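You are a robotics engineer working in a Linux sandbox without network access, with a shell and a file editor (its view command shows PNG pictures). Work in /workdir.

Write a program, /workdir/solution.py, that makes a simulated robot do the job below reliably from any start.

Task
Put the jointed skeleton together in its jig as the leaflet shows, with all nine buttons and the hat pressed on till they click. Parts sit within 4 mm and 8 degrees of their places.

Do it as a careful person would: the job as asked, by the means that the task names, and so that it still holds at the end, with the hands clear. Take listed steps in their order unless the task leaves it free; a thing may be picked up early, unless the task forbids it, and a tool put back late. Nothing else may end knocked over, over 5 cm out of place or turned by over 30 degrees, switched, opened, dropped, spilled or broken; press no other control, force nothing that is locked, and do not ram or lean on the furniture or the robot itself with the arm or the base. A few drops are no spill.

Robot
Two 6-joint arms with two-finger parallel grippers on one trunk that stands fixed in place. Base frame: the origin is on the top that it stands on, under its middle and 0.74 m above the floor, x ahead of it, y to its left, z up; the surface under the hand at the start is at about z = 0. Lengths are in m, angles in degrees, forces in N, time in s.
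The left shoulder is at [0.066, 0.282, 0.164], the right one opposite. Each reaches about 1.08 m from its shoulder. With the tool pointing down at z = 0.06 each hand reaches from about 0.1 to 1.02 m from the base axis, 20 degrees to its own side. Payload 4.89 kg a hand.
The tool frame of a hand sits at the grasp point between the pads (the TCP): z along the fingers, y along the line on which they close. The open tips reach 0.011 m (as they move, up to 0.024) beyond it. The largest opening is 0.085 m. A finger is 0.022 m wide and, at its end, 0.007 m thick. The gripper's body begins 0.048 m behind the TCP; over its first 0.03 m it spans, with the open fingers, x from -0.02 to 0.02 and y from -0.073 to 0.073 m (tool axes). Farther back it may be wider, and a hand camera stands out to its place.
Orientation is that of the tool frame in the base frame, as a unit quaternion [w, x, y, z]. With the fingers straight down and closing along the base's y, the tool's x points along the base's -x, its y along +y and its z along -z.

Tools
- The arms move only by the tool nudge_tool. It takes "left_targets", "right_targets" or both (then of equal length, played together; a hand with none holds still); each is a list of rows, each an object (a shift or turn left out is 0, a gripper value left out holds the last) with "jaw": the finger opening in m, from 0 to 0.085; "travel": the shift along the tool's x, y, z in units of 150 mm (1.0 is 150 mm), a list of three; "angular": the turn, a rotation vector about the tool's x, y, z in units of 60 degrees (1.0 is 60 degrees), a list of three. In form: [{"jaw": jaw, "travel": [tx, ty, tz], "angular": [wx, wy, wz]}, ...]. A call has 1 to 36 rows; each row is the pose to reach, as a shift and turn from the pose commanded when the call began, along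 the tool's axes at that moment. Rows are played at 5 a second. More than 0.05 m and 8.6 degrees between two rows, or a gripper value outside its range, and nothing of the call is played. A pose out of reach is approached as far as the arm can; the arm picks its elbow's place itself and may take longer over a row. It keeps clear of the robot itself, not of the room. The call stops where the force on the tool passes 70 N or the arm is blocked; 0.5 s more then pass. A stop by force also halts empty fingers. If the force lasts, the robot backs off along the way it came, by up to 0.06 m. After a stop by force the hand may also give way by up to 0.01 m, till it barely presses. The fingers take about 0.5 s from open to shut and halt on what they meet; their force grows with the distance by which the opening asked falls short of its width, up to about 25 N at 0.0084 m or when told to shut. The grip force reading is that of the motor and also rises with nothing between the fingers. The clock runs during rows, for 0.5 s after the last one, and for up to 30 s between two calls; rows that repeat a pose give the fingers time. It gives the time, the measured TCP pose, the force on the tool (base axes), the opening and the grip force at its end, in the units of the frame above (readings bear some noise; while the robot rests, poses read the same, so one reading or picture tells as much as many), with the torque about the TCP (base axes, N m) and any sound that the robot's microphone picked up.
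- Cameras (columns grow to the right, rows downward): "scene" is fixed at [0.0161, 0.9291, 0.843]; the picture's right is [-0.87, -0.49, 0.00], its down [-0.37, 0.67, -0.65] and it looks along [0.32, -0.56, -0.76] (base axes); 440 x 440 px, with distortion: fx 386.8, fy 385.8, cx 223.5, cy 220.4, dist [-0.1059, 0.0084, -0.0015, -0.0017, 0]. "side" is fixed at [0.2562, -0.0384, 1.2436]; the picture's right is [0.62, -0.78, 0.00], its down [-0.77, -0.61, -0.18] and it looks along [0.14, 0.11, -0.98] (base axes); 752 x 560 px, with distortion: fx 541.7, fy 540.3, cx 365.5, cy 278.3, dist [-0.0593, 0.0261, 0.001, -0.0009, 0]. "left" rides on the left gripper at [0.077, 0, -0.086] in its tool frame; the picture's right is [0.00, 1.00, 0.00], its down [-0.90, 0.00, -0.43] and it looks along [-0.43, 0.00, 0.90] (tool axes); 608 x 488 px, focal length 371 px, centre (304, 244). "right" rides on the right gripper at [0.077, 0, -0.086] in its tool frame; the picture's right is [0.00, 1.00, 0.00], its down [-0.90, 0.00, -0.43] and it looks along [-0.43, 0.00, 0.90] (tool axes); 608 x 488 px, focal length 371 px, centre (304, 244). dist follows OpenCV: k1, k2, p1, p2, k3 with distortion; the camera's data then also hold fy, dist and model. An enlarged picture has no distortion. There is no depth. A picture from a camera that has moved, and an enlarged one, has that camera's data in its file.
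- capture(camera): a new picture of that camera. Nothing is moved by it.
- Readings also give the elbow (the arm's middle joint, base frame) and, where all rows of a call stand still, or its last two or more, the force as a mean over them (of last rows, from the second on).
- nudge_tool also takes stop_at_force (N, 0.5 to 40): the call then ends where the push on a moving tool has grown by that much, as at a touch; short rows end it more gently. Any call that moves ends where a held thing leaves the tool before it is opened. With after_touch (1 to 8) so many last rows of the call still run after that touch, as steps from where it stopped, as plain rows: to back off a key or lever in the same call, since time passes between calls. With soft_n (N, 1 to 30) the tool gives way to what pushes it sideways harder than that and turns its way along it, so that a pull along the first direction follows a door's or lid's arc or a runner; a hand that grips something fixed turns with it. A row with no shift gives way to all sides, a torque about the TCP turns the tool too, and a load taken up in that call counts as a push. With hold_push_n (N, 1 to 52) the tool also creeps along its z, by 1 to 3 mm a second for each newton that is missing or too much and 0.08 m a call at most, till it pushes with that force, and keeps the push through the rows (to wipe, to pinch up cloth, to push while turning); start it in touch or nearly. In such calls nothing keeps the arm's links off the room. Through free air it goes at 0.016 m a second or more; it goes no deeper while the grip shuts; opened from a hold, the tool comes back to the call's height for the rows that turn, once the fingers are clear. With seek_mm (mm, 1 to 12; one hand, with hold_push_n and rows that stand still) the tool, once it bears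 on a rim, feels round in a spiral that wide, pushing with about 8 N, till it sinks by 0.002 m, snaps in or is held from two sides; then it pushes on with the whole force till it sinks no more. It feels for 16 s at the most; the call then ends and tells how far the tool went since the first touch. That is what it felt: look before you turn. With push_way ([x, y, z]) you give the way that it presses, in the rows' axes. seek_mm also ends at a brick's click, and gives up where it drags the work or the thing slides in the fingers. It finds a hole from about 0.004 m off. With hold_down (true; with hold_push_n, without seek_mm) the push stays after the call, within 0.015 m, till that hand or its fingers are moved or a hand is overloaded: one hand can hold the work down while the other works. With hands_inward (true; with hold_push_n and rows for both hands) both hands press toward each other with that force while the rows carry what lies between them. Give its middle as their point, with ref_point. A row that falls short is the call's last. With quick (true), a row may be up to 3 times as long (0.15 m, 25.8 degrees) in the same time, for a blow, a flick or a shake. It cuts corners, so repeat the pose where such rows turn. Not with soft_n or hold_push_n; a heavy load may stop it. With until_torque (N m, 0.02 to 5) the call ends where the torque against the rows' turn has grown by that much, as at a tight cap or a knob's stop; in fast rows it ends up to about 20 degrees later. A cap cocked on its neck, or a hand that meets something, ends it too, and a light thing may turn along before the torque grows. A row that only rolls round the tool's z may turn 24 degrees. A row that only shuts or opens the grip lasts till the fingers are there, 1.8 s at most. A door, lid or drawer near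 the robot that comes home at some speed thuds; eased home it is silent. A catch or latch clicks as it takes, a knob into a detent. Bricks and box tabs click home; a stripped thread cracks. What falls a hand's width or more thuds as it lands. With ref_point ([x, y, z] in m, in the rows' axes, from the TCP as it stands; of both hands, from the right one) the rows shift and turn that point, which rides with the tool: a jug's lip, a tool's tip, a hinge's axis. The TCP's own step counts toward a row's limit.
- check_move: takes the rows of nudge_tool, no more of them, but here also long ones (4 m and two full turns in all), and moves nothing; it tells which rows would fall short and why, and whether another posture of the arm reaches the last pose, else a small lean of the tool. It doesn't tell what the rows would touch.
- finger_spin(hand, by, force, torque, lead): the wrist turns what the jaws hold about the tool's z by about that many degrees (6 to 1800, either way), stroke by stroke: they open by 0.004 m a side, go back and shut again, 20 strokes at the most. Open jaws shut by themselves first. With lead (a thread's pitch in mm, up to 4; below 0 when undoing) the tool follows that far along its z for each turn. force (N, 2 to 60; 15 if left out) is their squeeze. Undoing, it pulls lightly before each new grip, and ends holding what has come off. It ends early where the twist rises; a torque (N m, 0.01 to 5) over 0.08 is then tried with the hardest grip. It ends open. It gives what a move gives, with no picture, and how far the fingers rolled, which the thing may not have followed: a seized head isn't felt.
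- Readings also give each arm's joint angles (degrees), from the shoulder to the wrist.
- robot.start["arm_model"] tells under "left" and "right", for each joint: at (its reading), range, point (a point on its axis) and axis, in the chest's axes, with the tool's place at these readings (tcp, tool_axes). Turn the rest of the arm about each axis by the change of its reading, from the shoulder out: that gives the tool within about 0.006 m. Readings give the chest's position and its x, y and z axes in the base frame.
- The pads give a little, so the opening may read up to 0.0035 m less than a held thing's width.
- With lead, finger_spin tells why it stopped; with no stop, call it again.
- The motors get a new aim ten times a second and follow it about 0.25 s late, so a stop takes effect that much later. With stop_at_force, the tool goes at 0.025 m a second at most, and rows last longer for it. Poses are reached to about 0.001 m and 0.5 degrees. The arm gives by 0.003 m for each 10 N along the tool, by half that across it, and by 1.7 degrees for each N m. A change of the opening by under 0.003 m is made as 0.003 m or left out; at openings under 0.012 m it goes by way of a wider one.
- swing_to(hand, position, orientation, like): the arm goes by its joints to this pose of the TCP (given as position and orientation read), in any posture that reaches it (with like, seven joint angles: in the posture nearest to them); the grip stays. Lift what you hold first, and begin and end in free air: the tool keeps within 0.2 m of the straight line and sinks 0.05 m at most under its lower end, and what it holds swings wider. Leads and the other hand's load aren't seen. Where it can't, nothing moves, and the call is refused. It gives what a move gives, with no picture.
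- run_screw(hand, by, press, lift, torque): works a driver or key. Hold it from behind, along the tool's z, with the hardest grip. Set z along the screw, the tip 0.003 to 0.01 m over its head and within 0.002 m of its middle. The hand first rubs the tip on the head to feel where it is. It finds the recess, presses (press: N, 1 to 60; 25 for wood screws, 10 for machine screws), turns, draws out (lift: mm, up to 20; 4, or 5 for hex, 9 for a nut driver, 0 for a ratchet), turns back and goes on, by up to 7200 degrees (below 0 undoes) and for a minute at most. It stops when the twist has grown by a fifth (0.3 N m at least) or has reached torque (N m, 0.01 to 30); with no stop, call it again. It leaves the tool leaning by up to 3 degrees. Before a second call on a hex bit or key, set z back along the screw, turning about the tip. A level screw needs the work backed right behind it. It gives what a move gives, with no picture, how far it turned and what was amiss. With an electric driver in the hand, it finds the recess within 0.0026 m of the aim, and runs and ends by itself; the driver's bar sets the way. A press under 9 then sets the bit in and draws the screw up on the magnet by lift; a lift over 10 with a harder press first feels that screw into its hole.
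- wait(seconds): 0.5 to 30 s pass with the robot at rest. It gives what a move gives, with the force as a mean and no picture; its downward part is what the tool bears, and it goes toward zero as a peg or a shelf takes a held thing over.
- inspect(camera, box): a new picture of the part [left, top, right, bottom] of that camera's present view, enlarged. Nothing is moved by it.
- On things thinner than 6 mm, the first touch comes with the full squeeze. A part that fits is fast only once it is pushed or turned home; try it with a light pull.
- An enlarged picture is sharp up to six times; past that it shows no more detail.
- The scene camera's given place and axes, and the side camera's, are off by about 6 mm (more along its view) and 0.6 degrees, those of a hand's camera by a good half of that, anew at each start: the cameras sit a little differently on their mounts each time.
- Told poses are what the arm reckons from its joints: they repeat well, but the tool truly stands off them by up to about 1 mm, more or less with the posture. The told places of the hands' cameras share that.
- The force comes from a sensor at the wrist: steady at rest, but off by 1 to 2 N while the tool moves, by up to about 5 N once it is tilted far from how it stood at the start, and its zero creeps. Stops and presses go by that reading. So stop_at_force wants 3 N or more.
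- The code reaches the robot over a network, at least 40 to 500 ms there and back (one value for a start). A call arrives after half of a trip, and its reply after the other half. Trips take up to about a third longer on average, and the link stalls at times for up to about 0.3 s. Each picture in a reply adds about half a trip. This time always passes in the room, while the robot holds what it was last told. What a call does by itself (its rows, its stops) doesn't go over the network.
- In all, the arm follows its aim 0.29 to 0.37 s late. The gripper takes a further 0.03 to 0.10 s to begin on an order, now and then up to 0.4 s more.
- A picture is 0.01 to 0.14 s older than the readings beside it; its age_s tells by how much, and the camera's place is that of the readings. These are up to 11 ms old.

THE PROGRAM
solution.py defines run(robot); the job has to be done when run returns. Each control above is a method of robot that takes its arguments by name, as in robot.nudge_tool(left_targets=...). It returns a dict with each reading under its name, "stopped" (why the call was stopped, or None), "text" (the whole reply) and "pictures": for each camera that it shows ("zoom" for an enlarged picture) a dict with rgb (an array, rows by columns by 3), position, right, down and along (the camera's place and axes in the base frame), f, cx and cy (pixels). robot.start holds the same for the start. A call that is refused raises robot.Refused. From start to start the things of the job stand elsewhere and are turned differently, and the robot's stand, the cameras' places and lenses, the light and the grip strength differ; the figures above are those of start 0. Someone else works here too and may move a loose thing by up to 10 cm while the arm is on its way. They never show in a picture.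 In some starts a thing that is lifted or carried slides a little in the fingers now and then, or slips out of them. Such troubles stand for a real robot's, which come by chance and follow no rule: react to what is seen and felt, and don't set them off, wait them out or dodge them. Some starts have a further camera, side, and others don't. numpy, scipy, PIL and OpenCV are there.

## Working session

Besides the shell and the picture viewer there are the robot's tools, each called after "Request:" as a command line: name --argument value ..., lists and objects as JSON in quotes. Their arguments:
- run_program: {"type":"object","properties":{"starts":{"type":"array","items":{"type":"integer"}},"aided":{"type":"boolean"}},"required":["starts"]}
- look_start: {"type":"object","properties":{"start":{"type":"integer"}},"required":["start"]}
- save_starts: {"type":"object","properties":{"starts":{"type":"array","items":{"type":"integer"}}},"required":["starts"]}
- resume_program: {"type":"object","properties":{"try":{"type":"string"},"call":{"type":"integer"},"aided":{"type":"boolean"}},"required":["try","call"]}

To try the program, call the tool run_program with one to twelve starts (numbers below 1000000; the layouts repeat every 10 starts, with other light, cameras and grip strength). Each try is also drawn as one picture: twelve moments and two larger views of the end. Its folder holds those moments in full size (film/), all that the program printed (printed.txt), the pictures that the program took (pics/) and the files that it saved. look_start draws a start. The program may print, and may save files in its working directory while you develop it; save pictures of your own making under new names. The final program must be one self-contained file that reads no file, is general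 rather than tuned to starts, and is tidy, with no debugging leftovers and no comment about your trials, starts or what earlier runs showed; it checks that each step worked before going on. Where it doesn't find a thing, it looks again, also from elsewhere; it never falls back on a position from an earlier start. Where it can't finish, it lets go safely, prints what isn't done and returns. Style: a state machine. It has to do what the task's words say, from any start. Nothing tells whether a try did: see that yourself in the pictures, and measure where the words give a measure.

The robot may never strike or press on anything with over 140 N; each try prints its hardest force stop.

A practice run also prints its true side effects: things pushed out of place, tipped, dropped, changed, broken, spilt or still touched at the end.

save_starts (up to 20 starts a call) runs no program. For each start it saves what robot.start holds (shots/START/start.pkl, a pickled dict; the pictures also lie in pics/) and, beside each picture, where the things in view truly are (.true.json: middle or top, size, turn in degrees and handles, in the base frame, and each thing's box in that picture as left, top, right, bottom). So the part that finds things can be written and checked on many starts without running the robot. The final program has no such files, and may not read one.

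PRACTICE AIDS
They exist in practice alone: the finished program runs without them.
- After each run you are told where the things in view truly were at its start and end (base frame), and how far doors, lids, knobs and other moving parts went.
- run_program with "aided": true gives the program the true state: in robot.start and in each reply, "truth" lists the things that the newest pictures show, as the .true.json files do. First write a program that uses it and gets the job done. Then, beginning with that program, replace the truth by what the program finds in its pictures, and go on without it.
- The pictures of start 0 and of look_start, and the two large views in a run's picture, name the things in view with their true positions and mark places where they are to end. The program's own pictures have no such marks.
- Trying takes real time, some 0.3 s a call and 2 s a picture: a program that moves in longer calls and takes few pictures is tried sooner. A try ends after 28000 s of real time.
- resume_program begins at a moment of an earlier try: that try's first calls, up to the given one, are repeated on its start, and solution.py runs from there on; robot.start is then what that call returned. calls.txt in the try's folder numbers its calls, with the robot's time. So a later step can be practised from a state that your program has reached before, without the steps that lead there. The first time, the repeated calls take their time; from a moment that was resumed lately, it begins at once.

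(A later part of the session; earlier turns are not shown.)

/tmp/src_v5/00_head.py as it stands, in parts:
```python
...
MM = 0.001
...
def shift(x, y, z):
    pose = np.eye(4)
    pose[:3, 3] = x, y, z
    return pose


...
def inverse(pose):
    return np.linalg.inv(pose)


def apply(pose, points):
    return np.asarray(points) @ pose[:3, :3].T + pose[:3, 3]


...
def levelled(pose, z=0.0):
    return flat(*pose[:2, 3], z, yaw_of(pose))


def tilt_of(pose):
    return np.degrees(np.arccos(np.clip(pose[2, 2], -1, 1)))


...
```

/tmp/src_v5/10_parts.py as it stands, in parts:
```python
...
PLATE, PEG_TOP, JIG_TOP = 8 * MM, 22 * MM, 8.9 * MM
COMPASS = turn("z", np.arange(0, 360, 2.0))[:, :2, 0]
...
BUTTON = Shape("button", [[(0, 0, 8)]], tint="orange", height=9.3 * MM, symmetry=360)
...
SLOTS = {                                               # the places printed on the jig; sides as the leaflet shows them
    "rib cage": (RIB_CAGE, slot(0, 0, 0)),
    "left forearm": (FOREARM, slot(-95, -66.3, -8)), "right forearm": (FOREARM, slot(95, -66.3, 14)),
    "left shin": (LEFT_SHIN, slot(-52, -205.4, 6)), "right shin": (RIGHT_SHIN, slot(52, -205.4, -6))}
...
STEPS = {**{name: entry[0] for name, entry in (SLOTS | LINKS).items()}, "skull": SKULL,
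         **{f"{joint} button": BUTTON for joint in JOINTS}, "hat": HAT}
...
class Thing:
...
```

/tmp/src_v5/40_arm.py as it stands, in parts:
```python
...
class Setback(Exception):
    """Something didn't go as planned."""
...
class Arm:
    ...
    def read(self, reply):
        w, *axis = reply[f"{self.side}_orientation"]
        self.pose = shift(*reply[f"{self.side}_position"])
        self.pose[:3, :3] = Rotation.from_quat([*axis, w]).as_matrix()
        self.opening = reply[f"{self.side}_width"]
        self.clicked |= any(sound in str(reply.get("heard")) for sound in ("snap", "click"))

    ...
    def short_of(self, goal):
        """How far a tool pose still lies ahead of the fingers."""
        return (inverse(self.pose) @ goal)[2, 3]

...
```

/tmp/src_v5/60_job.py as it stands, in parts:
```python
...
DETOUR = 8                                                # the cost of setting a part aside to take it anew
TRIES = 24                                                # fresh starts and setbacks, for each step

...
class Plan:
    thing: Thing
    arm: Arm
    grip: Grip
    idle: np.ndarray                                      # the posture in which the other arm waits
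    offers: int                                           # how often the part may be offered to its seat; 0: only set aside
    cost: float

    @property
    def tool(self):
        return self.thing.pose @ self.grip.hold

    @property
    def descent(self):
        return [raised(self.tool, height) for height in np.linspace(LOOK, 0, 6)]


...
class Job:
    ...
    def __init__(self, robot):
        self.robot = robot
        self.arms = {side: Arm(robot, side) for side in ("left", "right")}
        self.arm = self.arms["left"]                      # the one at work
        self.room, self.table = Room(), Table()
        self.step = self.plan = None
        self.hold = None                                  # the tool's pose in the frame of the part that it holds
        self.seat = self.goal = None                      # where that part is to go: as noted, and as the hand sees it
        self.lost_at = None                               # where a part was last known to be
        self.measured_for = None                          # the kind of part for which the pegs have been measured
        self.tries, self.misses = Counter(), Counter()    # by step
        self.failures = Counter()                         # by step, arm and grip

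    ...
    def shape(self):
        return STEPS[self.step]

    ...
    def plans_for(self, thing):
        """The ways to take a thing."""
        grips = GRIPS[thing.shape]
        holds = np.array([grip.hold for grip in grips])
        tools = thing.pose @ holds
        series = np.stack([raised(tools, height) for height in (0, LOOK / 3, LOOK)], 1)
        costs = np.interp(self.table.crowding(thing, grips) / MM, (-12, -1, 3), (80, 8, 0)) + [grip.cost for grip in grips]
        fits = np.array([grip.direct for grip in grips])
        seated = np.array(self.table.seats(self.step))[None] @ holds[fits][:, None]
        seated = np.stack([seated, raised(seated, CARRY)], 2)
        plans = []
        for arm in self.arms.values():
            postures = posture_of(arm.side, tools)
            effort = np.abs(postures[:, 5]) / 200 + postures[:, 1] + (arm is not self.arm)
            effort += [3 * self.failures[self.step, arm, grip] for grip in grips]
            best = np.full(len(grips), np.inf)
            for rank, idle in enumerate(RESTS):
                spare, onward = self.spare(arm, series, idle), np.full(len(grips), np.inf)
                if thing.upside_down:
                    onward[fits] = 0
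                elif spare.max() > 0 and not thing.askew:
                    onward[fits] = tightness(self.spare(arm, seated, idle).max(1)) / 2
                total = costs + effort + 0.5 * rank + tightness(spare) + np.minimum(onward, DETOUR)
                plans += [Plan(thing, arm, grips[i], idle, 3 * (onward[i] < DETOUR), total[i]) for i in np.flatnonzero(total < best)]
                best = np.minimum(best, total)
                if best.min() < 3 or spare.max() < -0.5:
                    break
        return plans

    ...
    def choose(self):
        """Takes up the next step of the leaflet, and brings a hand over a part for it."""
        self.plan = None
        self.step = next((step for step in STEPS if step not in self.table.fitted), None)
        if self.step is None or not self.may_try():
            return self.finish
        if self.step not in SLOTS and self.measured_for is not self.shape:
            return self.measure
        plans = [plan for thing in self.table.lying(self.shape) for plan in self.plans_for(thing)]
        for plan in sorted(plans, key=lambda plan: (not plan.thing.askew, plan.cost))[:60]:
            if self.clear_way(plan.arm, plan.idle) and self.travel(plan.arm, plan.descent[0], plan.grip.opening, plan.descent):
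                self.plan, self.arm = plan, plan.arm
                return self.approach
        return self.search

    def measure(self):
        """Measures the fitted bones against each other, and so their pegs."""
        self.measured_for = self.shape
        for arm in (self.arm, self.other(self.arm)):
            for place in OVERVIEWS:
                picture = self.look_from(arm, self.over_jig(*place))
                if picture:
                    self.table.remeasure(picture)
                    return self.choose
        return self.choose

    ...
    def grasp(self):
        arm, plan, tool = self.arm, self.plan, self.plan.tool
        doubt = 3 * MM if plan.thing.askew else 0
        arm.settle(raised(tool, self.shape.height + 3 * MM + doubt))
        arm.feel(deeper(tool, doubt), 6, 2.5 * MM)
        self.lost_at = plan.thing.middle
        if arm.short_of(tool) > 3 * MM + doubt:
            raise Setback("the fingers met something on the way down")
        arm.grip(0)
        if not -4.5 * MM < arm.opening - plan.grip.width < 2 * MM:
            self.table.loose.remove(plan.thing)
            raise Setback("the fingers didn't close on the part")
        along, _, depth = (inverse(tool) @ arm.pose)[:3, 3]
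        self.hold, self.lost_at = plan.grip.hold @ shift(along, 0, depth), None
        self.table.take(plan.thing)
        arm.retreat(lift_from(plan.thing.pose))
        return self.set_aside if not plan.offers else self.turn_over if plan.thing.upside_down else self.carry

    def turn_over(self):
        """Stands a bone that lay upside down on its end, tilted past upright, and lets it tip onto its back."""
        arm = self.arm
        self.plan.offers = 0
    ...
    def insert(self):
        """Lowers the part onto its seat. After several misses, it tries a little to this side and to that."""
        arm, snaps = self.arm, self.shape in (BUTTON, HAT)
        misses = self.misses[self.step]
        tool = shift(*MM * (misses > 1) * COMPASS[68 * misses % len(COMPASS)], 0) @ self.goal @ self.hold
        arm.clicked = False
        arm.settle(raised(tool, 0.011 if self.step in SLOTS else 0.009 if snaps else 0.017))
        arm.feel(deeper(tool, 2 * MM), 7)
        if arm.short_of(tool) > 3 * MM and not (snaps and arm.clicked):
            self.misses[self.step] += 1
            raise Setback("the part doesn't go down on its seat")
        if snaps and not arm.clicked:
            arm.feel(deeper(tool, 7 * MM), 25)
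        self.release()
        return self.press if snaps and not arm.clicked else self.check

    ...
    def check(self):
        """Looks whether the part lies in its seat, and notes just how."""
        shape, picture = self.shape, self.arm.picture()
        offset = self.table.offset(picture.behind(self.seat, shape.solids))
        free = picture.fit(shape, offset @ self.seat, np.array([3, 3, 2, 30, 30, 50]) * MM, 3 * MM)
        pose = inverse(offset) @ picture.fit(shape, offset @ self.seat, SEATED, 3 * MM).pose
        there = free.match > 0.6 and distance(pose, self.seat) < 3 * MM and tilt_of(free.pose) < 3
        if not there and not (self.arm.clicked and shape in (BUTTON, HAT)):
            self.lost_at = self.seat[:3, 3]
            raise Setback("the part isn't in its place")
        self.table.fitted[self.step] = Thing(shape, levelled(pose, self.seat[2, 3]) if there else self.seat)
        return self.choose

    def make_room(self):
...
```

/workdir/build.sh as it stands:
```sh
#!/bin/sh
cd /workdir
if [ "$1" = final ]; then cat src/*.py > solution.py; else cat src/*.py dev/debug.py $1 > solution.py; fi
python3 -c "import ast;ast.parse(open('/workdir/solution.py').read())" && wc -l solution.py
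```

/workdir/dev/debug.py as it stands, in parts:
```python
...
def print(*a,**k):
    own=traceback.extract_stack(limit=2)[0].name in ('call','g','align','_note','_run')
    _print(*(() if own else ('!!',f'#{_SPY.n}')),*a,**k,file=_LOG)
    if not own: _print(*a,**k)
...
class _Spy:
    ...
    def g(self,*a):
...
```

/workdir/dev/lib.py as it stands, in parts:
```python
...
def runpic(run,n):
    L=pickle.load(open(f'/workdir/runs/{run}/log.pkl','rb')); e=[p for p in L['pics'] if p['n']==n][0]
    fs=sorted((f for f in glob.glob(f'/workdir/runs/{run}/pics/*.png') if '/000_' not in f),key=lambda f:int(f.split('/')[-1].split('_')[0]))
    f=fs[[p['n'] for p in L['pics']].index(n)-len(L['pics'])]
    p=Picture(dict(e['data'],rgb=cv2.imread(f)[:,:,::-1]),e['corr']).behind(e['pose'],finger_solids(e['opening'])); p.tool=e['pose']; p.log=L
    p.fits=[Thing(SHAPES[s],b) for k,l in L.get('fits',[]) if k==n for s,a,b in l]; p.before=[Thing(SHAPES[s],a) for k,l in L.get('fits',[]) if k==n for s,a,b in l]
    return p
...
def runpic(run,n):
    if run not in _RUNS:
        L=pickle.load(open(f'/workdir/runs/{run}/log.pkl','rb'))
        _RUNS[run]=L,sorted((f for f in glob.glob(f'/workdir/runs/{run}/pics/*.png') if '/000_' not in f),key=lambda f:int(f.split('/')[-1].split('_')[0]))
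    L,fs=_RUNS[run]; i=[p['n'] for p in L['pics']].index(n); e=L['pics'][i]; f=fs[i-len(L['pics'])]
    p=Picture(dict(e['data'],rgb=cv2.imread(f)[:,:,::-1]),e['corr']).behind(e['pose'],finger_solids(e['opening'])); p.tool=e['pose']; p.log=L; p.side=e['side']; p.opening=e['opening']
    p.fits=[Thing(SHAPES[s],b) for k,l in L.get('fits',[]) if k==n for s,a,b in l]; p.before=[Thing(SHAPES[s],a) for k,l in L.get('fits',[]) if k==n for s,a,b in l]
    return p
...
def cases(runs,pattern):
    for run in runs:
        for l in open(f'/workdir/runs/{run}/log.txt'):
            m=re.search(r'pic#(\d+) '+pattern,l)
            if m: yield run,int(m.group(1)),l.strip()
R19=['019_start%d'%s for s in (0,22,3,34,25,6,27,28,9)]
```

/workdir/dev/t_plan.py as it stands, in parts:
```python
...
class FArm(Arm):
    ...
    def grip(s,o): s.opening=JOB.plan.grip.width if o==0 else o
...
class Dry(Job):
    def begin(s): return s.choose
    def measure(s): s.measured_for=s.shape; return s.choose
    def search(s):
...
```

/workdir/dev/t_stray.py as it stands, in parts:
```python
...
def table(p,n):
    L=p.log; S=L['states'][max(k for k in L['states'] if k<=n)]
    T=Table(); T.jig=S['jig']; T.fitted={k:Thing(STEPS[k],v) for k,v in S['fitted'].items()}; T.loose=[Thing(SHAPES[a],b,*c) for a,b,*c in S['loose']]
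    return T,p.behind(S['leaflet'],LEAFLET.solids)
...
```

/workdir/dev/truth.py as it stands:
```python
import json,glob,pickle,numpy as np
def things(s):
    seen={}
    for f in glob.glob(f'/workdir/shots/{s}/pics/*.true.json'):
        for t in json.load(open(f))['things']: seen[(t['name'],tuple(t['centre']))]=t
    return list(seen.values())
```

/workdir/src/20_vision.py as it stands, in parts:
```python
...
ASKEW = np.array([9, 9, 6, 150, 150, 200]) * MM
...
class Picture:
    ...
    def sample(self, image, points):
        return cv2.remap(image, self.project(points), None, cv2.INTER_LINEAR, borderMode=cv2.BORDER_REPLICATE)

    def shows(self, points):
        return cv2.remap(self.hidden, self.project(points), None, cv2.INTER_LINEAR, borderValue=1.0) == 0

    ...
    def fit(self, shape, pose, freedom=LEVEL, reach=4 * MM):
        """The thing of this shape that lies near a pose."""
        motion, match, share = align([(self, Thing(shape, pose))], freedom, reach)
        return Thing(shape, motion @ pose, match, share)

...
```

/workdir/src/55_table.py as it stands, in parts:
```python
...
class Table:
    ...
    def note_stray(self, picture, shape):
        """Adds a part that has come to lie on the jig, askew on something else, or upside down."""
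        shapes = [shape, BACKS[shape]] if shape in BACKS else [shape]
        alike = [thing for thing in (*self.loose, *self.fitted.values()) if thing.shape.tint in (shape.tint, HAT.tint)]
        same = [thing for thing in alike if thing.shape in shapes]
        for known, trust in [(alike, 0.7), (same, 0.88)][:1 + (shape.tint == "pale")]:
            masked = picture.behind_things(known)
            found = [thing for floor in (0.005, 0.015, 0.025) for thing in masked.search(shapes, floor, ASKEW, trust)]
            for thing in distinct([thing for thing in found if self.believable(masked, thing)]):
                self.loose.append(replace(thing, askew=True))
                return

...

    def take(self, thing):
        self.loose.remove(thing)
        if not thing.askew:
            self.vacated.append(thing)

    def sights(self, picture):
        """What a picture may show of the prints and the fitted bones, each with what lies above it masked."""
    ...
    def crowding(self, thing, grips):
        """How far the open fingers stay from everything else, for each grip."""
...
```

View /tmp/g.png

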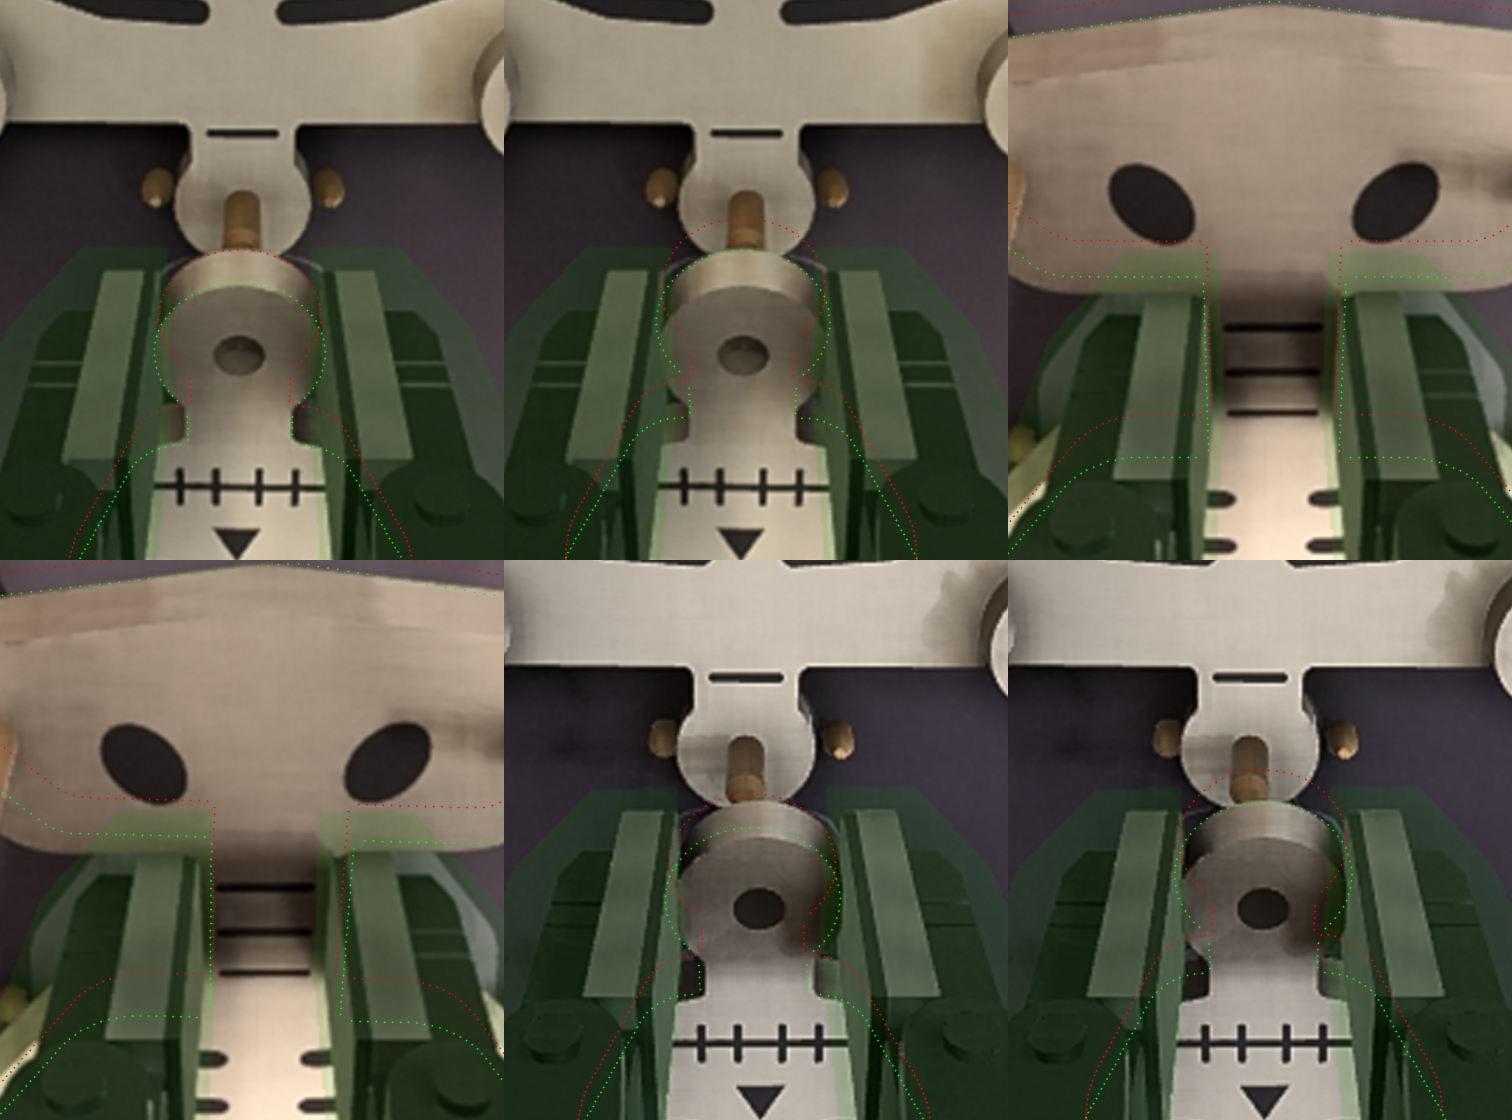

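```bash
cd /workdir; cat > /tmp/t.py <<'E'
exec(open('/workdir/dev/lib.py').read())
runs=R19+['021_start%d'%s for s in range(50,60)]+['032_start%d'%s for s in range(70,80)]
seen=set()
for run,n,l in cases(runs,'(sight|fit_or_askew)/skull'):
    if (run,n) in seen: continue
    seen.add((run,n)); p=runpic(run,n); b=p.before[0]
    t=p.fit(b.shape,b.pose,np.array([3,3,0.4,8,8,20])*MM,3*MM); a=p.fit(b.shape,b.pose,ASKEW,5*MM)
    f=lambda t:((t.pose[:3,3]-b.pose[:3,3])@p.tool[:3,:3]*1e3).round(1)
    nxt=[x.strip() for x in open(f'/workdir/runs/{run}/log.txt').read().split(f'pic#{n} ')[-1].split('\n') if 'short' in x][:1]
    print(run,n,'share %.2f level'%t.share,f(t),'%.2f'%t.match,'askew',f(a),'%.2f tilt %.1f'%(a.match,tilt_of(a.pose)),nxt[0][:11])
E
python3 /tmp/t.py; tail -8 /tmp/plan.txt | cut -c1-250
```

```text
019_start0 296 share 0.28 level [-1.6  0.6 -0.1] 0.94 askew [-1.2  0.6 -0.6] 0.92 tilt 0.4 short 1.9 s
019_start22 332 share 0.28 level [ 0.  -0.6  0. ] 0.97 askew [-0.1 -0.7  0.2] 0.94 tilt 0.4 short 1.8 s
019_start3 489 share 0.28 level [-1.2  0.5 -0.1] 0.92 askew [-0.7  0.6 -0.9] 0.92 tilt 0.2 short 2.1 s
019_start34 326 share 0.27 level [ 0.6  0.2 -0.1] 0.52 askew [ 0.9  0.3 -0.5] 0.52 tilt 0.2 short 3.9 s
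019_start34 348 share 0.27 level [-0.4  0.6 -0.1] 0.55 askew [ 0.8  0.7 -1.8] 0.55 tilt 0.9 short 3.7 s
019_start34 367 share 0.27 level [ 0.1  0.2 -0. ] 0.52 askew [ 0.6 -0.1 -0.6] 0.53 tilt 1.4 short 3.8 s
019_start34 388 share 0.28 level [-0.1  0.3 -0.1] 0.46 askew [ 2.8  0.6 -3.8] 0.51 tilt 4.0 short 3.8 s
019_start34 407 share 0.27 level [ 0.2  0.2 -0.1] 0.46 askew [ 3.3  0.3 -3.9] 0.50 tilt 4.0 short 4.0 s
019_start34 428 share 0.27 level [-0.3  0.3 -0.1] 0.51 askew [ 1.   0.5 -2. ] 0.53 tilt 1.5 short 3.6 s
019_start34 449 share 0.27 level [ 0.2  0.3 -0.1] 0.51 askew [ 1.3  0.5 -1.5] 0.51 tilt 1.6 short 4.0 s
019_start34 468 share 0.27 level [ 0.4  0.1 -0.1] 0.48 askew [ 1.5  0.4 -1.7] 0.46 tilt 0.9 short 4.2 s
019_start34 489 share 0.28 level [ 0.1  0.2 -0.1] 0.50 askew [ 1.2  0.4 -1.6] 0.52 tilt 1.3 short 3.8 s
019_start34 510 share 0.28 level [ 0.1  0.2 -0.1] 0.50 askew [ 1.7  0.6 -2.5] 0.48 tilt 1.9 short 16.8 
019_start25 535 share 0.28 level [ 0.4 -0.6 -0.1] 0.91 askew [ 0.7 -0.7 -0.6] 0.91 tilt 0.6 short 1.4 s
019_start6 317 share 0.28 level [ 0.4  0.1 -0.1] 0.94 askew [ 1.  -0.1 -1.1] 0.90 tilt 1.1 short 0.7 s
019_start27 293 share 0.81 level [-0.9 -0.2 -0.1] 0.90 askew [-0.9 -0.2 -0.2] 0.90 tilt 0.6 short 2.6 s
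019_start28 277 share 0.29 level [ 0.1 -0.6 -0.1] 0.94 askew [ 0.3 -0.8 -0.4] 0.94 tilt 0.8 short 2.4 s
019_start9 363 share 0.28 level [ 0.  -1.  -0.1] 0.92 askew [ 0.8 -1.  -1.2] 0.92 tilt 0.7 short 1.6 s
021_start50 359 share 0.27 level [-0.1  0.7 -0.1] 0.95 askew [ 0.8  0.8 -1.4] 0.94 tilt 1.5 short 2.4 s
021_start52 348 share 0.81 level [-0.2  0.1 -0.2] 0.91 askew [-0.2  0.1 -0.5] 0.93 tilt 0.8 short 2.8 s
021_start53 392 share 0.27 level [ 0.1  0.1 -0.1] 0.94 askew [ 0.5 -0.  -0.7] 0.94 tilt 0.8 short 2.6 s
021_start54 289 share 0.28 level [-1.5 -0.2 -0.2] 0.94 askew [-0.8 -0.2 -1.1] 0.92 tilt 0.9 short 2.2 s
021_start55 339 share 0.28 level [-0.2  0.4 -0. ] 0.92 askew [ 0.6  0.5 -1.2] 0.92 tilt 0.6 short 2.3 s
021_start56 349 share 0.27 level [3.5 0.9 0. ] 0.77 askew [ 0.4  0.9 -1.6] 0.92 tilt 2.5 short 15.5 
021_start56 359 share 0.28 level [ 0.4 -0.6 -0.1] 0.80 askew [-3.2 -0.6 -1.1] 0.94 tilt 2.7 short 15.7 
021_start56 367 share 0.27 level [ 0.1  0.5 -0.1] 0.79 askew [-3.5  0.6 -1.2] 0.92 tilt 2.8 short 15.8 
021_start56 396 share 0.81 level [-0.2 -0.5 -0. ] 0.90 askew [-0.3 -0.6 -1. ] 0.91 tilt 1.7 short 2.0 s
021_start57 280 share 0.83 level [ 0.8  1.  -0.5] 0.90 askew [ 0.8  0.9 -1.7] 0.92 tilt 1.8 short 2.2 s
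021_start58 293 share 0.28 level [ 0.4 -0.9 -0. ] 0.92 askew [ 0.5 -0.9 -0.2] 0.92 tilt 0.1 short 3.8 s
021_start59 312 share 0.28 level [-0.6  0.6 -0. ] 0.94 askew [ 0.   0.5 -1. ] 0.95 tilt 0.4 short 1.9 s
032_start70 402 share 0.27 level [-1.3  1.  -0.1] 0.92 askew [-0.1  1.2 -1.8] 0.92 tilt 0.3 short 1.7 s
032_start71 379 share 0.27 level [ 4.6 -0.1  0.1] 0.85 askew [ 1.1 -0.1 -1.2] 0.95 tilt 2.6 short 14.6 
032_start71 389 share 0.28 level [-0.7 -0.4 -0.1] 0.41 askew [-1.   0.5 -1.7] 0.49 tilt 6.4 short 14.9 
032_start71 399 share 0.27 level [ 0.6  0.1 -0. ] 0.42 askew [-1.4 -0.2 -2.5] 0.44 tilt 10.4 short 14.9 
032_start71 426 share 0.81 level [-0.1  0.2 -0.3] 0.93 askew [-0.1  0.2 -0.5] 0.94 tilt 0.6 short 2.4 s
032_start72 296 share 0.82 level [ 0.3  0.4 -0.5] 0.90 askew [ 0.3  0.3 -1.2] 0.93 tilt 1.3 short 2.7 s
032_start73 389 share 0.27 level [ 0.9 -0.9 -0.1] 0.89 askew [ 1.6 -1.  -1.3] 0.84 tilt 0.9 short 2.2 s
032_start75 328 share 0.28 level [ 0.2 -0.1 -0.1] 0.95 askew [ 0.2 -0.3 -0.2] 0.95 tilt 0.8 short 2.4 s
032_start76 402 share 0.82 level [-1.1  0.5 -0.1] 0.89 askew [-1.3  0.5 -3.4] 0.87 tilt 4.4 short 2.3 s
032_start77 289 share 0.86 level [ 1.9 -0.1 -0.2] 0.91 askew [ 1.8 -0.2 -2.1] 0.88 tilt 2.4 short 2.4 s
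032_start78 353 share 0.28 level [-0.8 -0.2 -0.1] 0.94 askew [-0.2 -0.2 -0.8] 0.94 tilt 0.3 short 1.7 s
019_start9 The skeleton is put together.
    15s rows 990 high 0.08 left shin@[0.67 0.35]l l15 c11*
021_start50 The skeleton is put together.
    14s rows 1125 high 0.08 right forearm@[0.14 0.62]l l15 c12*; right knee button@[ 0.09 -0.32]l l15 c27*; hat@[ 0.16 -0.33]l l0 c10
021_start52 The skeleton is put together.
    11s rows 1069 high 0.08 skull@[ 0.17 -0.1 ]r l0 c9*
021_start54 The skeleton is put together.
    10s rows 974 high 0.2 right forearm@[ 0.58 -0.16]l l0 c9; left shin@[0.24 0.56]l l15 c11*
```

```bash
cd /workdir; python3 - <<'E'
def sub(f,a,b):
    s=open(f).read(); assert s.count(a)==1,(f,a,s.count(a)); open(f,'w').write(s.replace(a,b))
sub('src/55_table.py','''        same = [thing for thing in alike if thing.shape in shapes]
        for known, trust in [(alike, 0.7), (same, 0.88)][:1 + (shape.tint == "pale")]:
''','''        apart = [thing for thing in alike if thing in self.loose or thing.shape is shape]
        for known, trust in [(alike, 0.7)] + [(apart, 0.88)] * (apart != alike):      # a bone on a bone shows by its shadow
''')
sub('src/60_job.py','''        if self.step not in SLOTS and self.measured_for is not self.shape:
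''','''        if self.step not in SLOTS and not self.measured:
''')
sub('src/60_job.py','''        self.measured_for = None                          # the kind of part for which the pegs have been measured
''','''        self.measured = False                             # no bone has been touched since the pegs were measured
''')
sub('src/60_job.py','''        self.measured_for = self.shape
''','''        self.measured = True
''')
sub('src/60_job.py','''            self.measured_for = None
''','''            self.measured = False
''')
sub('src/60_job.py','''        self.table.fitted[self.step] = Thing(shape, levelled(pose, self.seat[2, 3]) if there else self.seat)
''','''        self.table.fitted[self.step] = Thing(shape, levelled(pose, self.seat[2, 3]) if there else self.seat)
        self.measured &= shape is BUTTON and len(self.table.fitted) < len(STEPS) - 1
''')
sub('src/60_job.py','''        misses = self.misses[self.step]
        tool = shift(*MM * (misses > 1) * COMPASS[68 * misses % len(COMPASS)], 0) @ self.goal @ self.hold
''','''        misses = self.misses[self.step]
        aside = MM * COMPASS[68 * misses % len(COMPASS)] * (misses > 1 and self.plan.offers < OFFERS - 1)
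        tool = shift(*aside, 0) @ self.goal @ self.hold
''')
sub('src/60_job.py','''TRIES = 24 ''','''OFFERS = 3                                                # how often a part is offered to its seat in one grip
TRIES = 24 ''')
sub('src/60_job.py','3 * (onward[i] < DETOUR)','OFFERS * (onward[i] < DETOUR)')
sub('src/60_job.py','''    offers: int                                           # how often the part may be offered to its seat; 0: only set aside
''','''    offers: int                                           # those that are left; with none, the part is set aside
''')
sub('src/60_job.py','''        self.lost_at = plan.thing.middle
        if arm.short_of(tool) > 3 * MM + doubt:
            raise Setback("the fingers met something on the way down")
        arm.grip(0)
        if not -4.5 * MM < arm.opening - plan.grip.width < 2 * MM:
            self.table.loose.remove(plan.thing)
            raise Setback("the fingers didn't close on the part")
        along, _, depth = (inverse(tool) @ arm.pose)[:3, 3]
        self.hold, self.lost_at = plan.grip.hold @ shift(along, 0, depth), None
        self.table.take(plan.thing)
''','''        self.table.loose.remove(plan.thing)
        self.lost_at = plan.thing.middle
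        if arm.short_of(tool) > 3 * MM + doubt:
            raise Setback("the fingers met something on the way down")
        arm.grip(0)
        if not -4.5 * MM < arm.opening - plan.grip.width < 2 * MM:
            raise Setback("the fingers didn't close on the part")
        along, _, depth = (inverse(tool) @ arm.pose)[:3, 3]
        self.hold, self.lost_at = plan.grip.hold @ shift(along, 0, depth), None
        self.table.vacated += [plan.thing] * (not plan.thing.askew)
''')
sub('src/55_table.py','''    def take(self, thing):
        self.loose.remove(thing)
        if not thing.askew:
            self.vacated.append(thing)

''','')
sub('src/60_job.py','''        costs = np.interp(self.table.crowding(thing, grips) / MM, (-12, -1, 3), (80, 8, 0)) + [grip.cost for grip in grips]
''','''        costs = np.interp(self.table.crowding(thing, grips) / MM, (-12, -1, 3), (80, 8, 0)) + [grip.cost for grip in grips]
        costs += [3 * (apply(inverse(hold), thing.shape.middle)[0] < -0.025) for hold in holds]      # hidden by the fingers
''')
E
sed -i 's/def measure(s): s.measured_for=s.shape; return s.choose/def measure(s): s.measured=True; return s.choose/' dev/t_plan.py
grep -H "left the tool" runs/0[12]*/log.txt runs/03*/log.txt 2>/dev/null | grep '!!' | sed -E 's/stopped in row.*//; s/runs.//; s/.log.txt:!!//' | awk '{k=$NF; c[k]++; l[k]=l[k]" "$1$2} END{for(k in c) print k,c[k],l[k]}' | cut -c1-400
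```

```text
cage: 5  019_start25#89 019_start6#90 021_start53#115 022_start51#80 022_start63#96
skull: 3  021_start53#346 032_start71#352 032_start76#381
button: 1  032_start71#1058
forearm: 2  032_start70#107 032_start79#106
shin: 5  019_start3#328 019_start9#172 022_start50#163 032_start70#222 032_start73#251
hat: 2  021_start54#493 025_start50#656
thigh: 1  032_start70#336
```

```bash
cd /workdir; python3 dev/mkresume.py 032_start79 116 109 && cat >> /tmp/resume.py <<'E'
def _EXTRA(job):
    job.step='left forearm'; job.arm=job.arms['right']; job.lost_at=np.array([0.2578,0.0509,0.05])
    for k in list(STEPS)[3:]: del STEPS[k]
    return job.look_nearby
E
./build.sh /tmp/resume.py
```

```text
1588 solution.py
```

Request:
resume_program --try "032_start79" --call 109

```text
start 79: the program ran to its end; ended at 531 s after 177 calls; force stops 1, the hardest at 70 N; side effects: none; picture: runs/034_start79/film.png
truly, at the start (base frame, m): rib cage middle [0.272, 0.412, 0.011], turned -13.0 degrees; forearm bone middle [0.513, 0.17, 0.011], turned 17.0 degrees; shin bone middle [0.67, 0.352, 0.011], turned -157.0 degrees; forearm bone middle [0.599, -0.349, 0.011], turned -35.0 degrees; shin bone middle [0.654, -0.463, 0.011], turned -72.0 degrees; skull middle [0.392, -0.211, 0.007], turned -89.0 degrees; upper arm bone middle [0.581, 0.41, 0.004], turned 35.0 degrees; thigh bone middle [0.561, 0.327, 0.004], turned 87.0 degrees; upper arm bone middle [0.291, -0.284, 0.004], turned 162.0 degrees; thigh bone middle [0.39, -0.367, 0.004], turned 97.0 degrees; orange button middle [0.49, 0.423, 0.006], turned -22.0 degrees; orange button middle [0.427, 0.34, 0.006], turned -67.0 degrees; orange button middle [0.612, 0.487, 0.006], turned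 78.0 degrees; orange button middle [0.467, 0.481, 0.006], turned -135.0 degrees; orange button middle [0.174, -0.242, 0.006], turned 5.0 degrees; orange button middle [0.454, -0.297, 0.006], turned 4.0 degrees
truly, at the end (base frame, m): rib cage middle [0.345, 0.078, 0.02], turned 1.0 degrees; forearm bone middle [0.513, 0.17, 0.011], turned 17.0 degrees; shin bone middle [0.67, 0.352, 0.011], turned -157.0 degrees; forearm bone middle [0.327, 0.009, 0.028], turned -8.0 degrees; shin bone middle [0.654, -0.463, 0.011], turned -72.0 degrees; skull middle [0.392, -0.211, 0.007], turned -89.0 degrees; upper arm bone middle [0.581, 0.41, 0.004], turned 35.0 degrees; thigh bone middle [0.561, 0.327, 0.004], turned 87.0 degrees; upper arm bone middle [0.291, -0.284, 0.004], turned 162.0 degrees; thigh bone middle [0.39, -0.367, 0.004], turned 97.0 degrees; orange button middle [0.49, 0.423, 0.006], turned -22.0 degrees; orange button middle [0.427, 0.34, 0.006], turned -67.0 degrees; orange button middle [0.612, 0.487, 0.006], turned 78.0 degrees; orange button middle [0.467, 0.481, 0.006], turned -135.0 degrees; orange button middle [0.174, -0.242, 0.006], turned 5.0 degrees; orange button middle [0.454, -0.297, 0.006], turned 4.0 degrees
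left forearm: the fingers didn't close on the part
left forearm: the fingers met something on the way down
left forearm: the fingers didn't close on the part
left forearm: the fingers met something on the way down
left forearm: the fingers met something on the way down
left forearm: the fingers met something on the way down
left forearm: the fingers met something on the way down
left forearm: the fingers didn't close on the part
left forearm: the fingers met something on the way down
left forearm: the fingers met something on the way down
left forearm: the fingers met something on the way down
left forearm: the fingers met something on the way down
Not done: left forearm, right forearm.
```

```bash
cd /workdir; cut -c1-200 runs/034_start79/log.txt | head -90
```

```text
  #114 look_nearby -> choose
[244.7s @114 136s] left forearm: right at (339.9,41.1,25.2 y-13.9 t8.8) offers=0 lean=0 w=14 idle=60.0 cost=8.6 ASKEW
    pic#117 approach/forearm: d=[-6.59 -0.64  0.58] rot=[-0.15 -0.01 -0.96] match=0.29 share=1.00
    pic#117 approach/forearm: d=[ 0.66 -0.69 -3.72] rot=[-6.45 -8.51 -1.18] match=0.69 share=0.97
    #123 r n=8 [6] -> p=[334.1   8.9  53.1] F=[1.4, 0.5, 1.4] w=0.0199  STOP
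       short 5.2 side [ 0.16 -0.26]
!! #124 left forearm: the fingers didn't close on the part
  #126 recover -> look_nearby
  #129 look_nearby -> choose
[270.9s @129 157s] left forearm: right at (339.9,41.5,25.7 y-13.0 t8.1) offers=0 lean=0 w=14 idle=60.0 cost=9.2 ASKEW
    pic#133 approach/forearm: d=[-4.85 -1.92 -1.16] rot=[ 0.16 -0.05 -1.17] match=0.46 share=0.87
    pic#133 approach/forearm: d=[ 0.84 -0.27  1.61] rot=[-1.15  3.1  -0.06] match=0.94 share=0.84
    #139 r n=7 [6] -> p=[334.   13.3  54.7] F=[0.5, 0.2, 1.8] w=0.0203  STOP
       short 11.3 side [-0.38 -0.21]
!! #139 left forearm: the fingers met something on the way down
  #141 recover -> look_nearby
  #144 look_nearby -> choose
[297.0s @144 179s] left forearm: right at (339.8,44.5,34.3 y-13.5 t13.2) offers=0 lean=0 w=14 idle=60.0 cost=9.6 ASKEW
    pic#148 approach/forearm: d=[-5.72  0.71  0.87] rot=[-0.2   0.01 -0.87] match=0.34 share=1.00
    pic#148 approach/forearm: d=[ 4.6  -0.1   0.06] rot=[-0.6  -9.94 -0.5 ] match=0.70 share=1.00
    #151 r n=8 [6] -> p=[329.9  -2.8  49.3] F=[1.8, 0.8, 1.5] w=0.0207  STOP
       short 3.7 side [0.12 0.84]
    #152 r n=2 [] -> p=[329.7  -2.6  49.7] F=[1.4, 0.7, 0.9] w=0.0  stopped in row 1 (right hand): the force on the tool passed its limit at 70 N (the readings are from after the stop); the commanded 
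!! #152 left forearm: the fingers didn't close on the part
  #154 recover -> look_nearby
  #157 look_nearby -> choose
[325.9s @157 200s] left forearm: left at (330.6,44.6,19.4 y-7.5 t2.6) offers=0 lean=0 w=14 idle=60.0 cost=9.7 ASKEW
    pic#164 approach/forearm: d=[-5.94 -0.41 -0.13] rot=[ 0.05 -0.01  1.16] match=0.38 share=0.87
    pic#164 approach/forearm: d=[ 2.42 -0.11  2.49] rot=[0.39 2.82 0.35] match=0.96 share=0.85
    #167 l n=7 [6] -> p=[327.9  22.7  54.6] F=[0.1, -0.7, 1.7] w=0.0211  STOP
       short 13.8 side [ 0.15 -0.2 ]
!! #167 left forearm: the fingers met something on the way down
  #169 recover -> look_nearby
  #172 look_nearby -> choose
[347.5s @172 218s] left forearm: left at (331.5,48.7,25.8 y-8.0 t3.5) offers=0 lean=0 w=14 idle=60.0 cost=9.1 ASKEW
    pic#176 approach/forearm: d=[-6.48  0.14  0.05] rot=[-0.05  0.   -0.78] match=0.34 share=1.00
    pic#176 approach/forearm: d=[ 1.67 -0.87  0.91] rot=[ 1.18 -5.69  0.27] match=0.76 share=0.96
    #181 l n=7 [6] -> p=[327.7  18.   55.8] F=[-0.3, -1.3, 1.6] w=0.0203  STOP
       short 9.5 side [-0.43  0.06]
!! #181 left forearm: the fingers met something on the way down
  #183 recover -> look_nearby
  #186 look_nearby -> choose
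[371.2s @186 238s] left forearm: left at (331.5,46.3,18.2 y-7.7 t1.6) offers=0 lean=0 w=14 idle=60.0 cost=9.7 ASKEW
    pic#190 approach/forearm: d=[-5.72 -0.21 -0.1 ] rot=[ 0.06 -0.03  2.03] match=0.32 share=0.88
    pic#190 approach/forearm: d=[ 0.59 -0.37  0.68] rot=[1.05 1.77 0.13] match=0.96 share=0.83
    #196 l n=7 [6] -> p=[326.   10.7  54.4] F=[-0.2, -0.2, 1.4] w=0.0207  STOP
       short 13.8 side [0.55 0.31]
!! #196 left forearm: the fingers met something on the way down
  #198 recover -> look_nearby
  #201 look_nearby -> choose
[395.5s @201 257s] left forearm: left at (331.3,48.5,25.2 y-8.1 t3.2) offers=0 lean=0 w=14 idle=60.0 cost=10.1 ASKEW
    pic#205 approach/forearm: d=[-7.43 -0.05  0.  ] rot=[-0.05  0.   -0.81] match=0.35 share=1.00
    pic#205 approach/forearm: d=[ 1.63 -0.9   1.36] rot=[ 0.59 -4.72  0.01] match=0.75 share=0.94
    #211 l n=8 [6] -> p=[326.    7.6  53.8] F=[0.8, -1.3, 1.9] w=0.0199  STOP
       short 10.0 side [ 0.03 -0.21]
!! #211 left forearm: the fingers met something on the way down
  #213 recover -> look_nearby
  #216 look_nearby -> choose
[420.9s @216 278s] left forearm: left at (332.0,45.5,20.0 y-7.7 t2.8) offers=0 lean=15 w=14 idle=60.0 cost=10.2 ASKEW
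    pic#220 approach/forearm: d=[-9.72 -0.25  2.64] rot=[-0.8   0.09 -2.6 ] match=0.22 share=0.97
    pic#220 approach/forearm: d=[ 2.62 -1.1   2.12] rot=[ 1.76  2.3  -0.4 ] match=0.94 share=0.90
    #226 l n=7 [6] -> p=[327.1  25.3  43.2] F=[-3.6, -0.2, 1.5] w=0.0211  
       short 0.3 side [-0.25  0.81]
!! #227 left forearm: the fingers didn't close on the part
  #229 recover -> look_nearby
  #232 look_nearby -> choose
[448.3s @232 301s] left forearm: left at (332.6,46.9,26.5 y-8.1 t3.5) offers=0 lean=15 w=14 idle=60.0 cost=10.3 ASKEW
    pic#235 approach/forearm: d=[-1.26 -0.56 -0.72] rot=[-0.18 -0.    0.54] match=0.33 share=0.82
    pic#235 approach/forearm: d=[-3.42 -0.2   4.96] rot=[ 0.24 -2.72 -0.14] match=0.97 share=0.79
    #240 l n=7 [6] -> p=[328.   15.5  55.2] F=[-0.4, -0.8, 1.0] w=0.0203  STOP
       short 12.7 side [0.14 0.09]
!! #240 left forearm: the fingers met something on the way down
  #242 recover -> look_nearby
  #245 look_nearby -> choose
[471.9s @245 322s] left forearm: left at (332.2,45.7,21.9 y-8.0 t1.6) offers=0 lean=15 w=14 idle=60.0 cost=10.5 ASKEW
    pic#249 approach/forearm: d=[-2.4  -0.09 -0.83] rot=[ 0.13 -0.   -0.55] match=0.36 share=1.00
    pic#249 approach/forearm: d=[-0.39 -0.81  2.69] rot=[-0.87  2.98 -0.31] match=0.96 share=0.96
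    #253 l n=7 [6] -> p=[330.9  25.5  52.6] F=[-1.5, -0.3, 1.3] w=0.0203  STOP
       short 10.7 side [-0.01  0.43]
!! #253 left forearm: the fingers met something on the way down
  #255 recover -> look_nearby
  #258 look_nearby -> choose
[489.3s @258 338s] left forearm: left at (332.8,43.9,18.5 y-7.9 t1.4) offers=0 lean=15 w=14 idle=60.0 cost=10.7 ASKEW
    pic#261 approach/forearm: d=[-12.76   1.23   2.48] rot=[-0.17 -0.   -0.69] match=0.34 share=1.00
    pic#261 approach/forearm: d=[-0.78  0.13 -1.33] rot=[ 1.43 -6.7   0.04] match=0.71 share=1.00
    #265 l n=8 [6] -> p=[327.2  13.7  56. ] F=[-0.5, -1.0, 1.7] w=0.0203  STOP
       short 10.7 side [-0.21 -0.5 ]
!! #265 left forearm: the fingers met something on the way down
  #267 recover -> look_nearby
  #270 look_nearby -> choose
```

```bash
cd /workdir; cat > /tmp/t.py <<'E'
exec(open('/workdir/dev/lib.py').read())
run='032_start79'
ims=[]
for n in (7,10,13,16,20,23):
    p=runpic(run,n); L=p.log; S=L['states'][min(L['states'])]; p.camera=p.told@S['corr'][p.side]
    u,v=np.meshgrid(np.arange(-135,135,0.25),np.arange(110,-300,-0.25))
    P=apply(S['jig'],np.dstack([u*MM,v*MM,0*u+JIG_TOP+0.003]))
    im=p.sample(p.rgb,P)*p.shows(P)[...,None]; ims.append(im)
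A=np.array(ims); m=(A.sum(-1)>0)
w=np.clip(A[...,0]-A[...,2]-10,0,None); W=np.where(m,w,np.nan); med=np.nan_to_num(np.nanmedian(W,0))
n,lab,st,c=cv2.connectedComponentsWithStats(np.uint8(med>12))
for i in range(1,n):
    if st[i,4]>60: print((round(c[i,0]*0.25-135,1),round(110-c[i,1]*0.25,1)),st[i,2]/4,st[i,3]/4,end='; ')
cv2.imwrite('/tmp/g.png',cv2.resize(np.uint8(np.hstack([ims[0],np.nan_to_num(np.nanmedian(np.where(m[...,None],A,np.nan),0))]))[:,:,::-1],None,fx=0.55,fy=0.55,interpolation=cv2.INTER_AREA))
E
python3 /tmp/t.py 2>&1 | grep -v Warn
```

```text
(np.float64(-29.9), np.float64(52.0)) 6.25 12.25; (np.float64(31.6), np.float64(51.5)) 6.25 11.75; (np.float64(0.6), np.float64(14.3)) 5.5 7.25; (np.float64(-13.5), np.float64(0.1)) 5.5 7.0; (np.float64(15.0), np.float64(-0.1)) 5.75 7.0; (np.float64(-44.3), np.float64(-45.7)) 5.75 6.0; (np.float64(45.1), np.float64(-46.1)) 6.0 6.0; (np.float64(-92.5), np.float64(-51.3)) 6.5 5.75; (np.float64(92.0), np.float64(-52.6)) 6.75 5.75; (np.float64(109.6), np.float64(-66.8)) 6.75 6.0; (np.float64(-108.6), np.float64(-67.5)) 7.25 5.75; (np.float64(-81.4), np.float64(-71.5)) 6.5 5.5; (np.float64(82.9), np.float64(-73.5)) 6.0 5.75; (np.float64(115.0), np.float64(-104.7)) 6.75 6.0; (np.float64(-110.5), np.float64(-105.5)) 6.75 5.25; (np.float64(-90.4), np.float64(-108.5)) 6.25 5.5; (np.float64(95.3), np.float64(-109.6)) 6.5 6.25; (np.float64(-42.3), np.float64(-126.6)) 5.5 6.25; (np.float64(42.5), np.float64(-127.0)) 5.75 6.25; (np.float64(0.1), np.float64(-145.0)) 5.25 6.25; (np.float64(-53.6), np.float64(-190.7)) 5.5 7.25; (np.float64(53.4), np.float64(-191.0)) 5.75 7.25; (np.float64(-38.0), np.float64(-207.7)) 5.25 7.25; (np.float64(37.6), np.float64(-207.8)) 5.0 7.75; (np.float64(-65.5), np.float64(-210.5)) 6.0 8.25; (np.float64(65.0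), np.float64(-210.9)) 6.0 8.25; (np.float64(-37.1), np.float64(-253.8)) 5.0 7.75; (np.float64(36.2), np.float64(-254.0)) 5.25 8.25; (np.float64(-57.2), np.float64(-255.9)) 6.0 9.75; (np.float64(56.5), np.float64(-256.7)) 5.75 9.0; 
```

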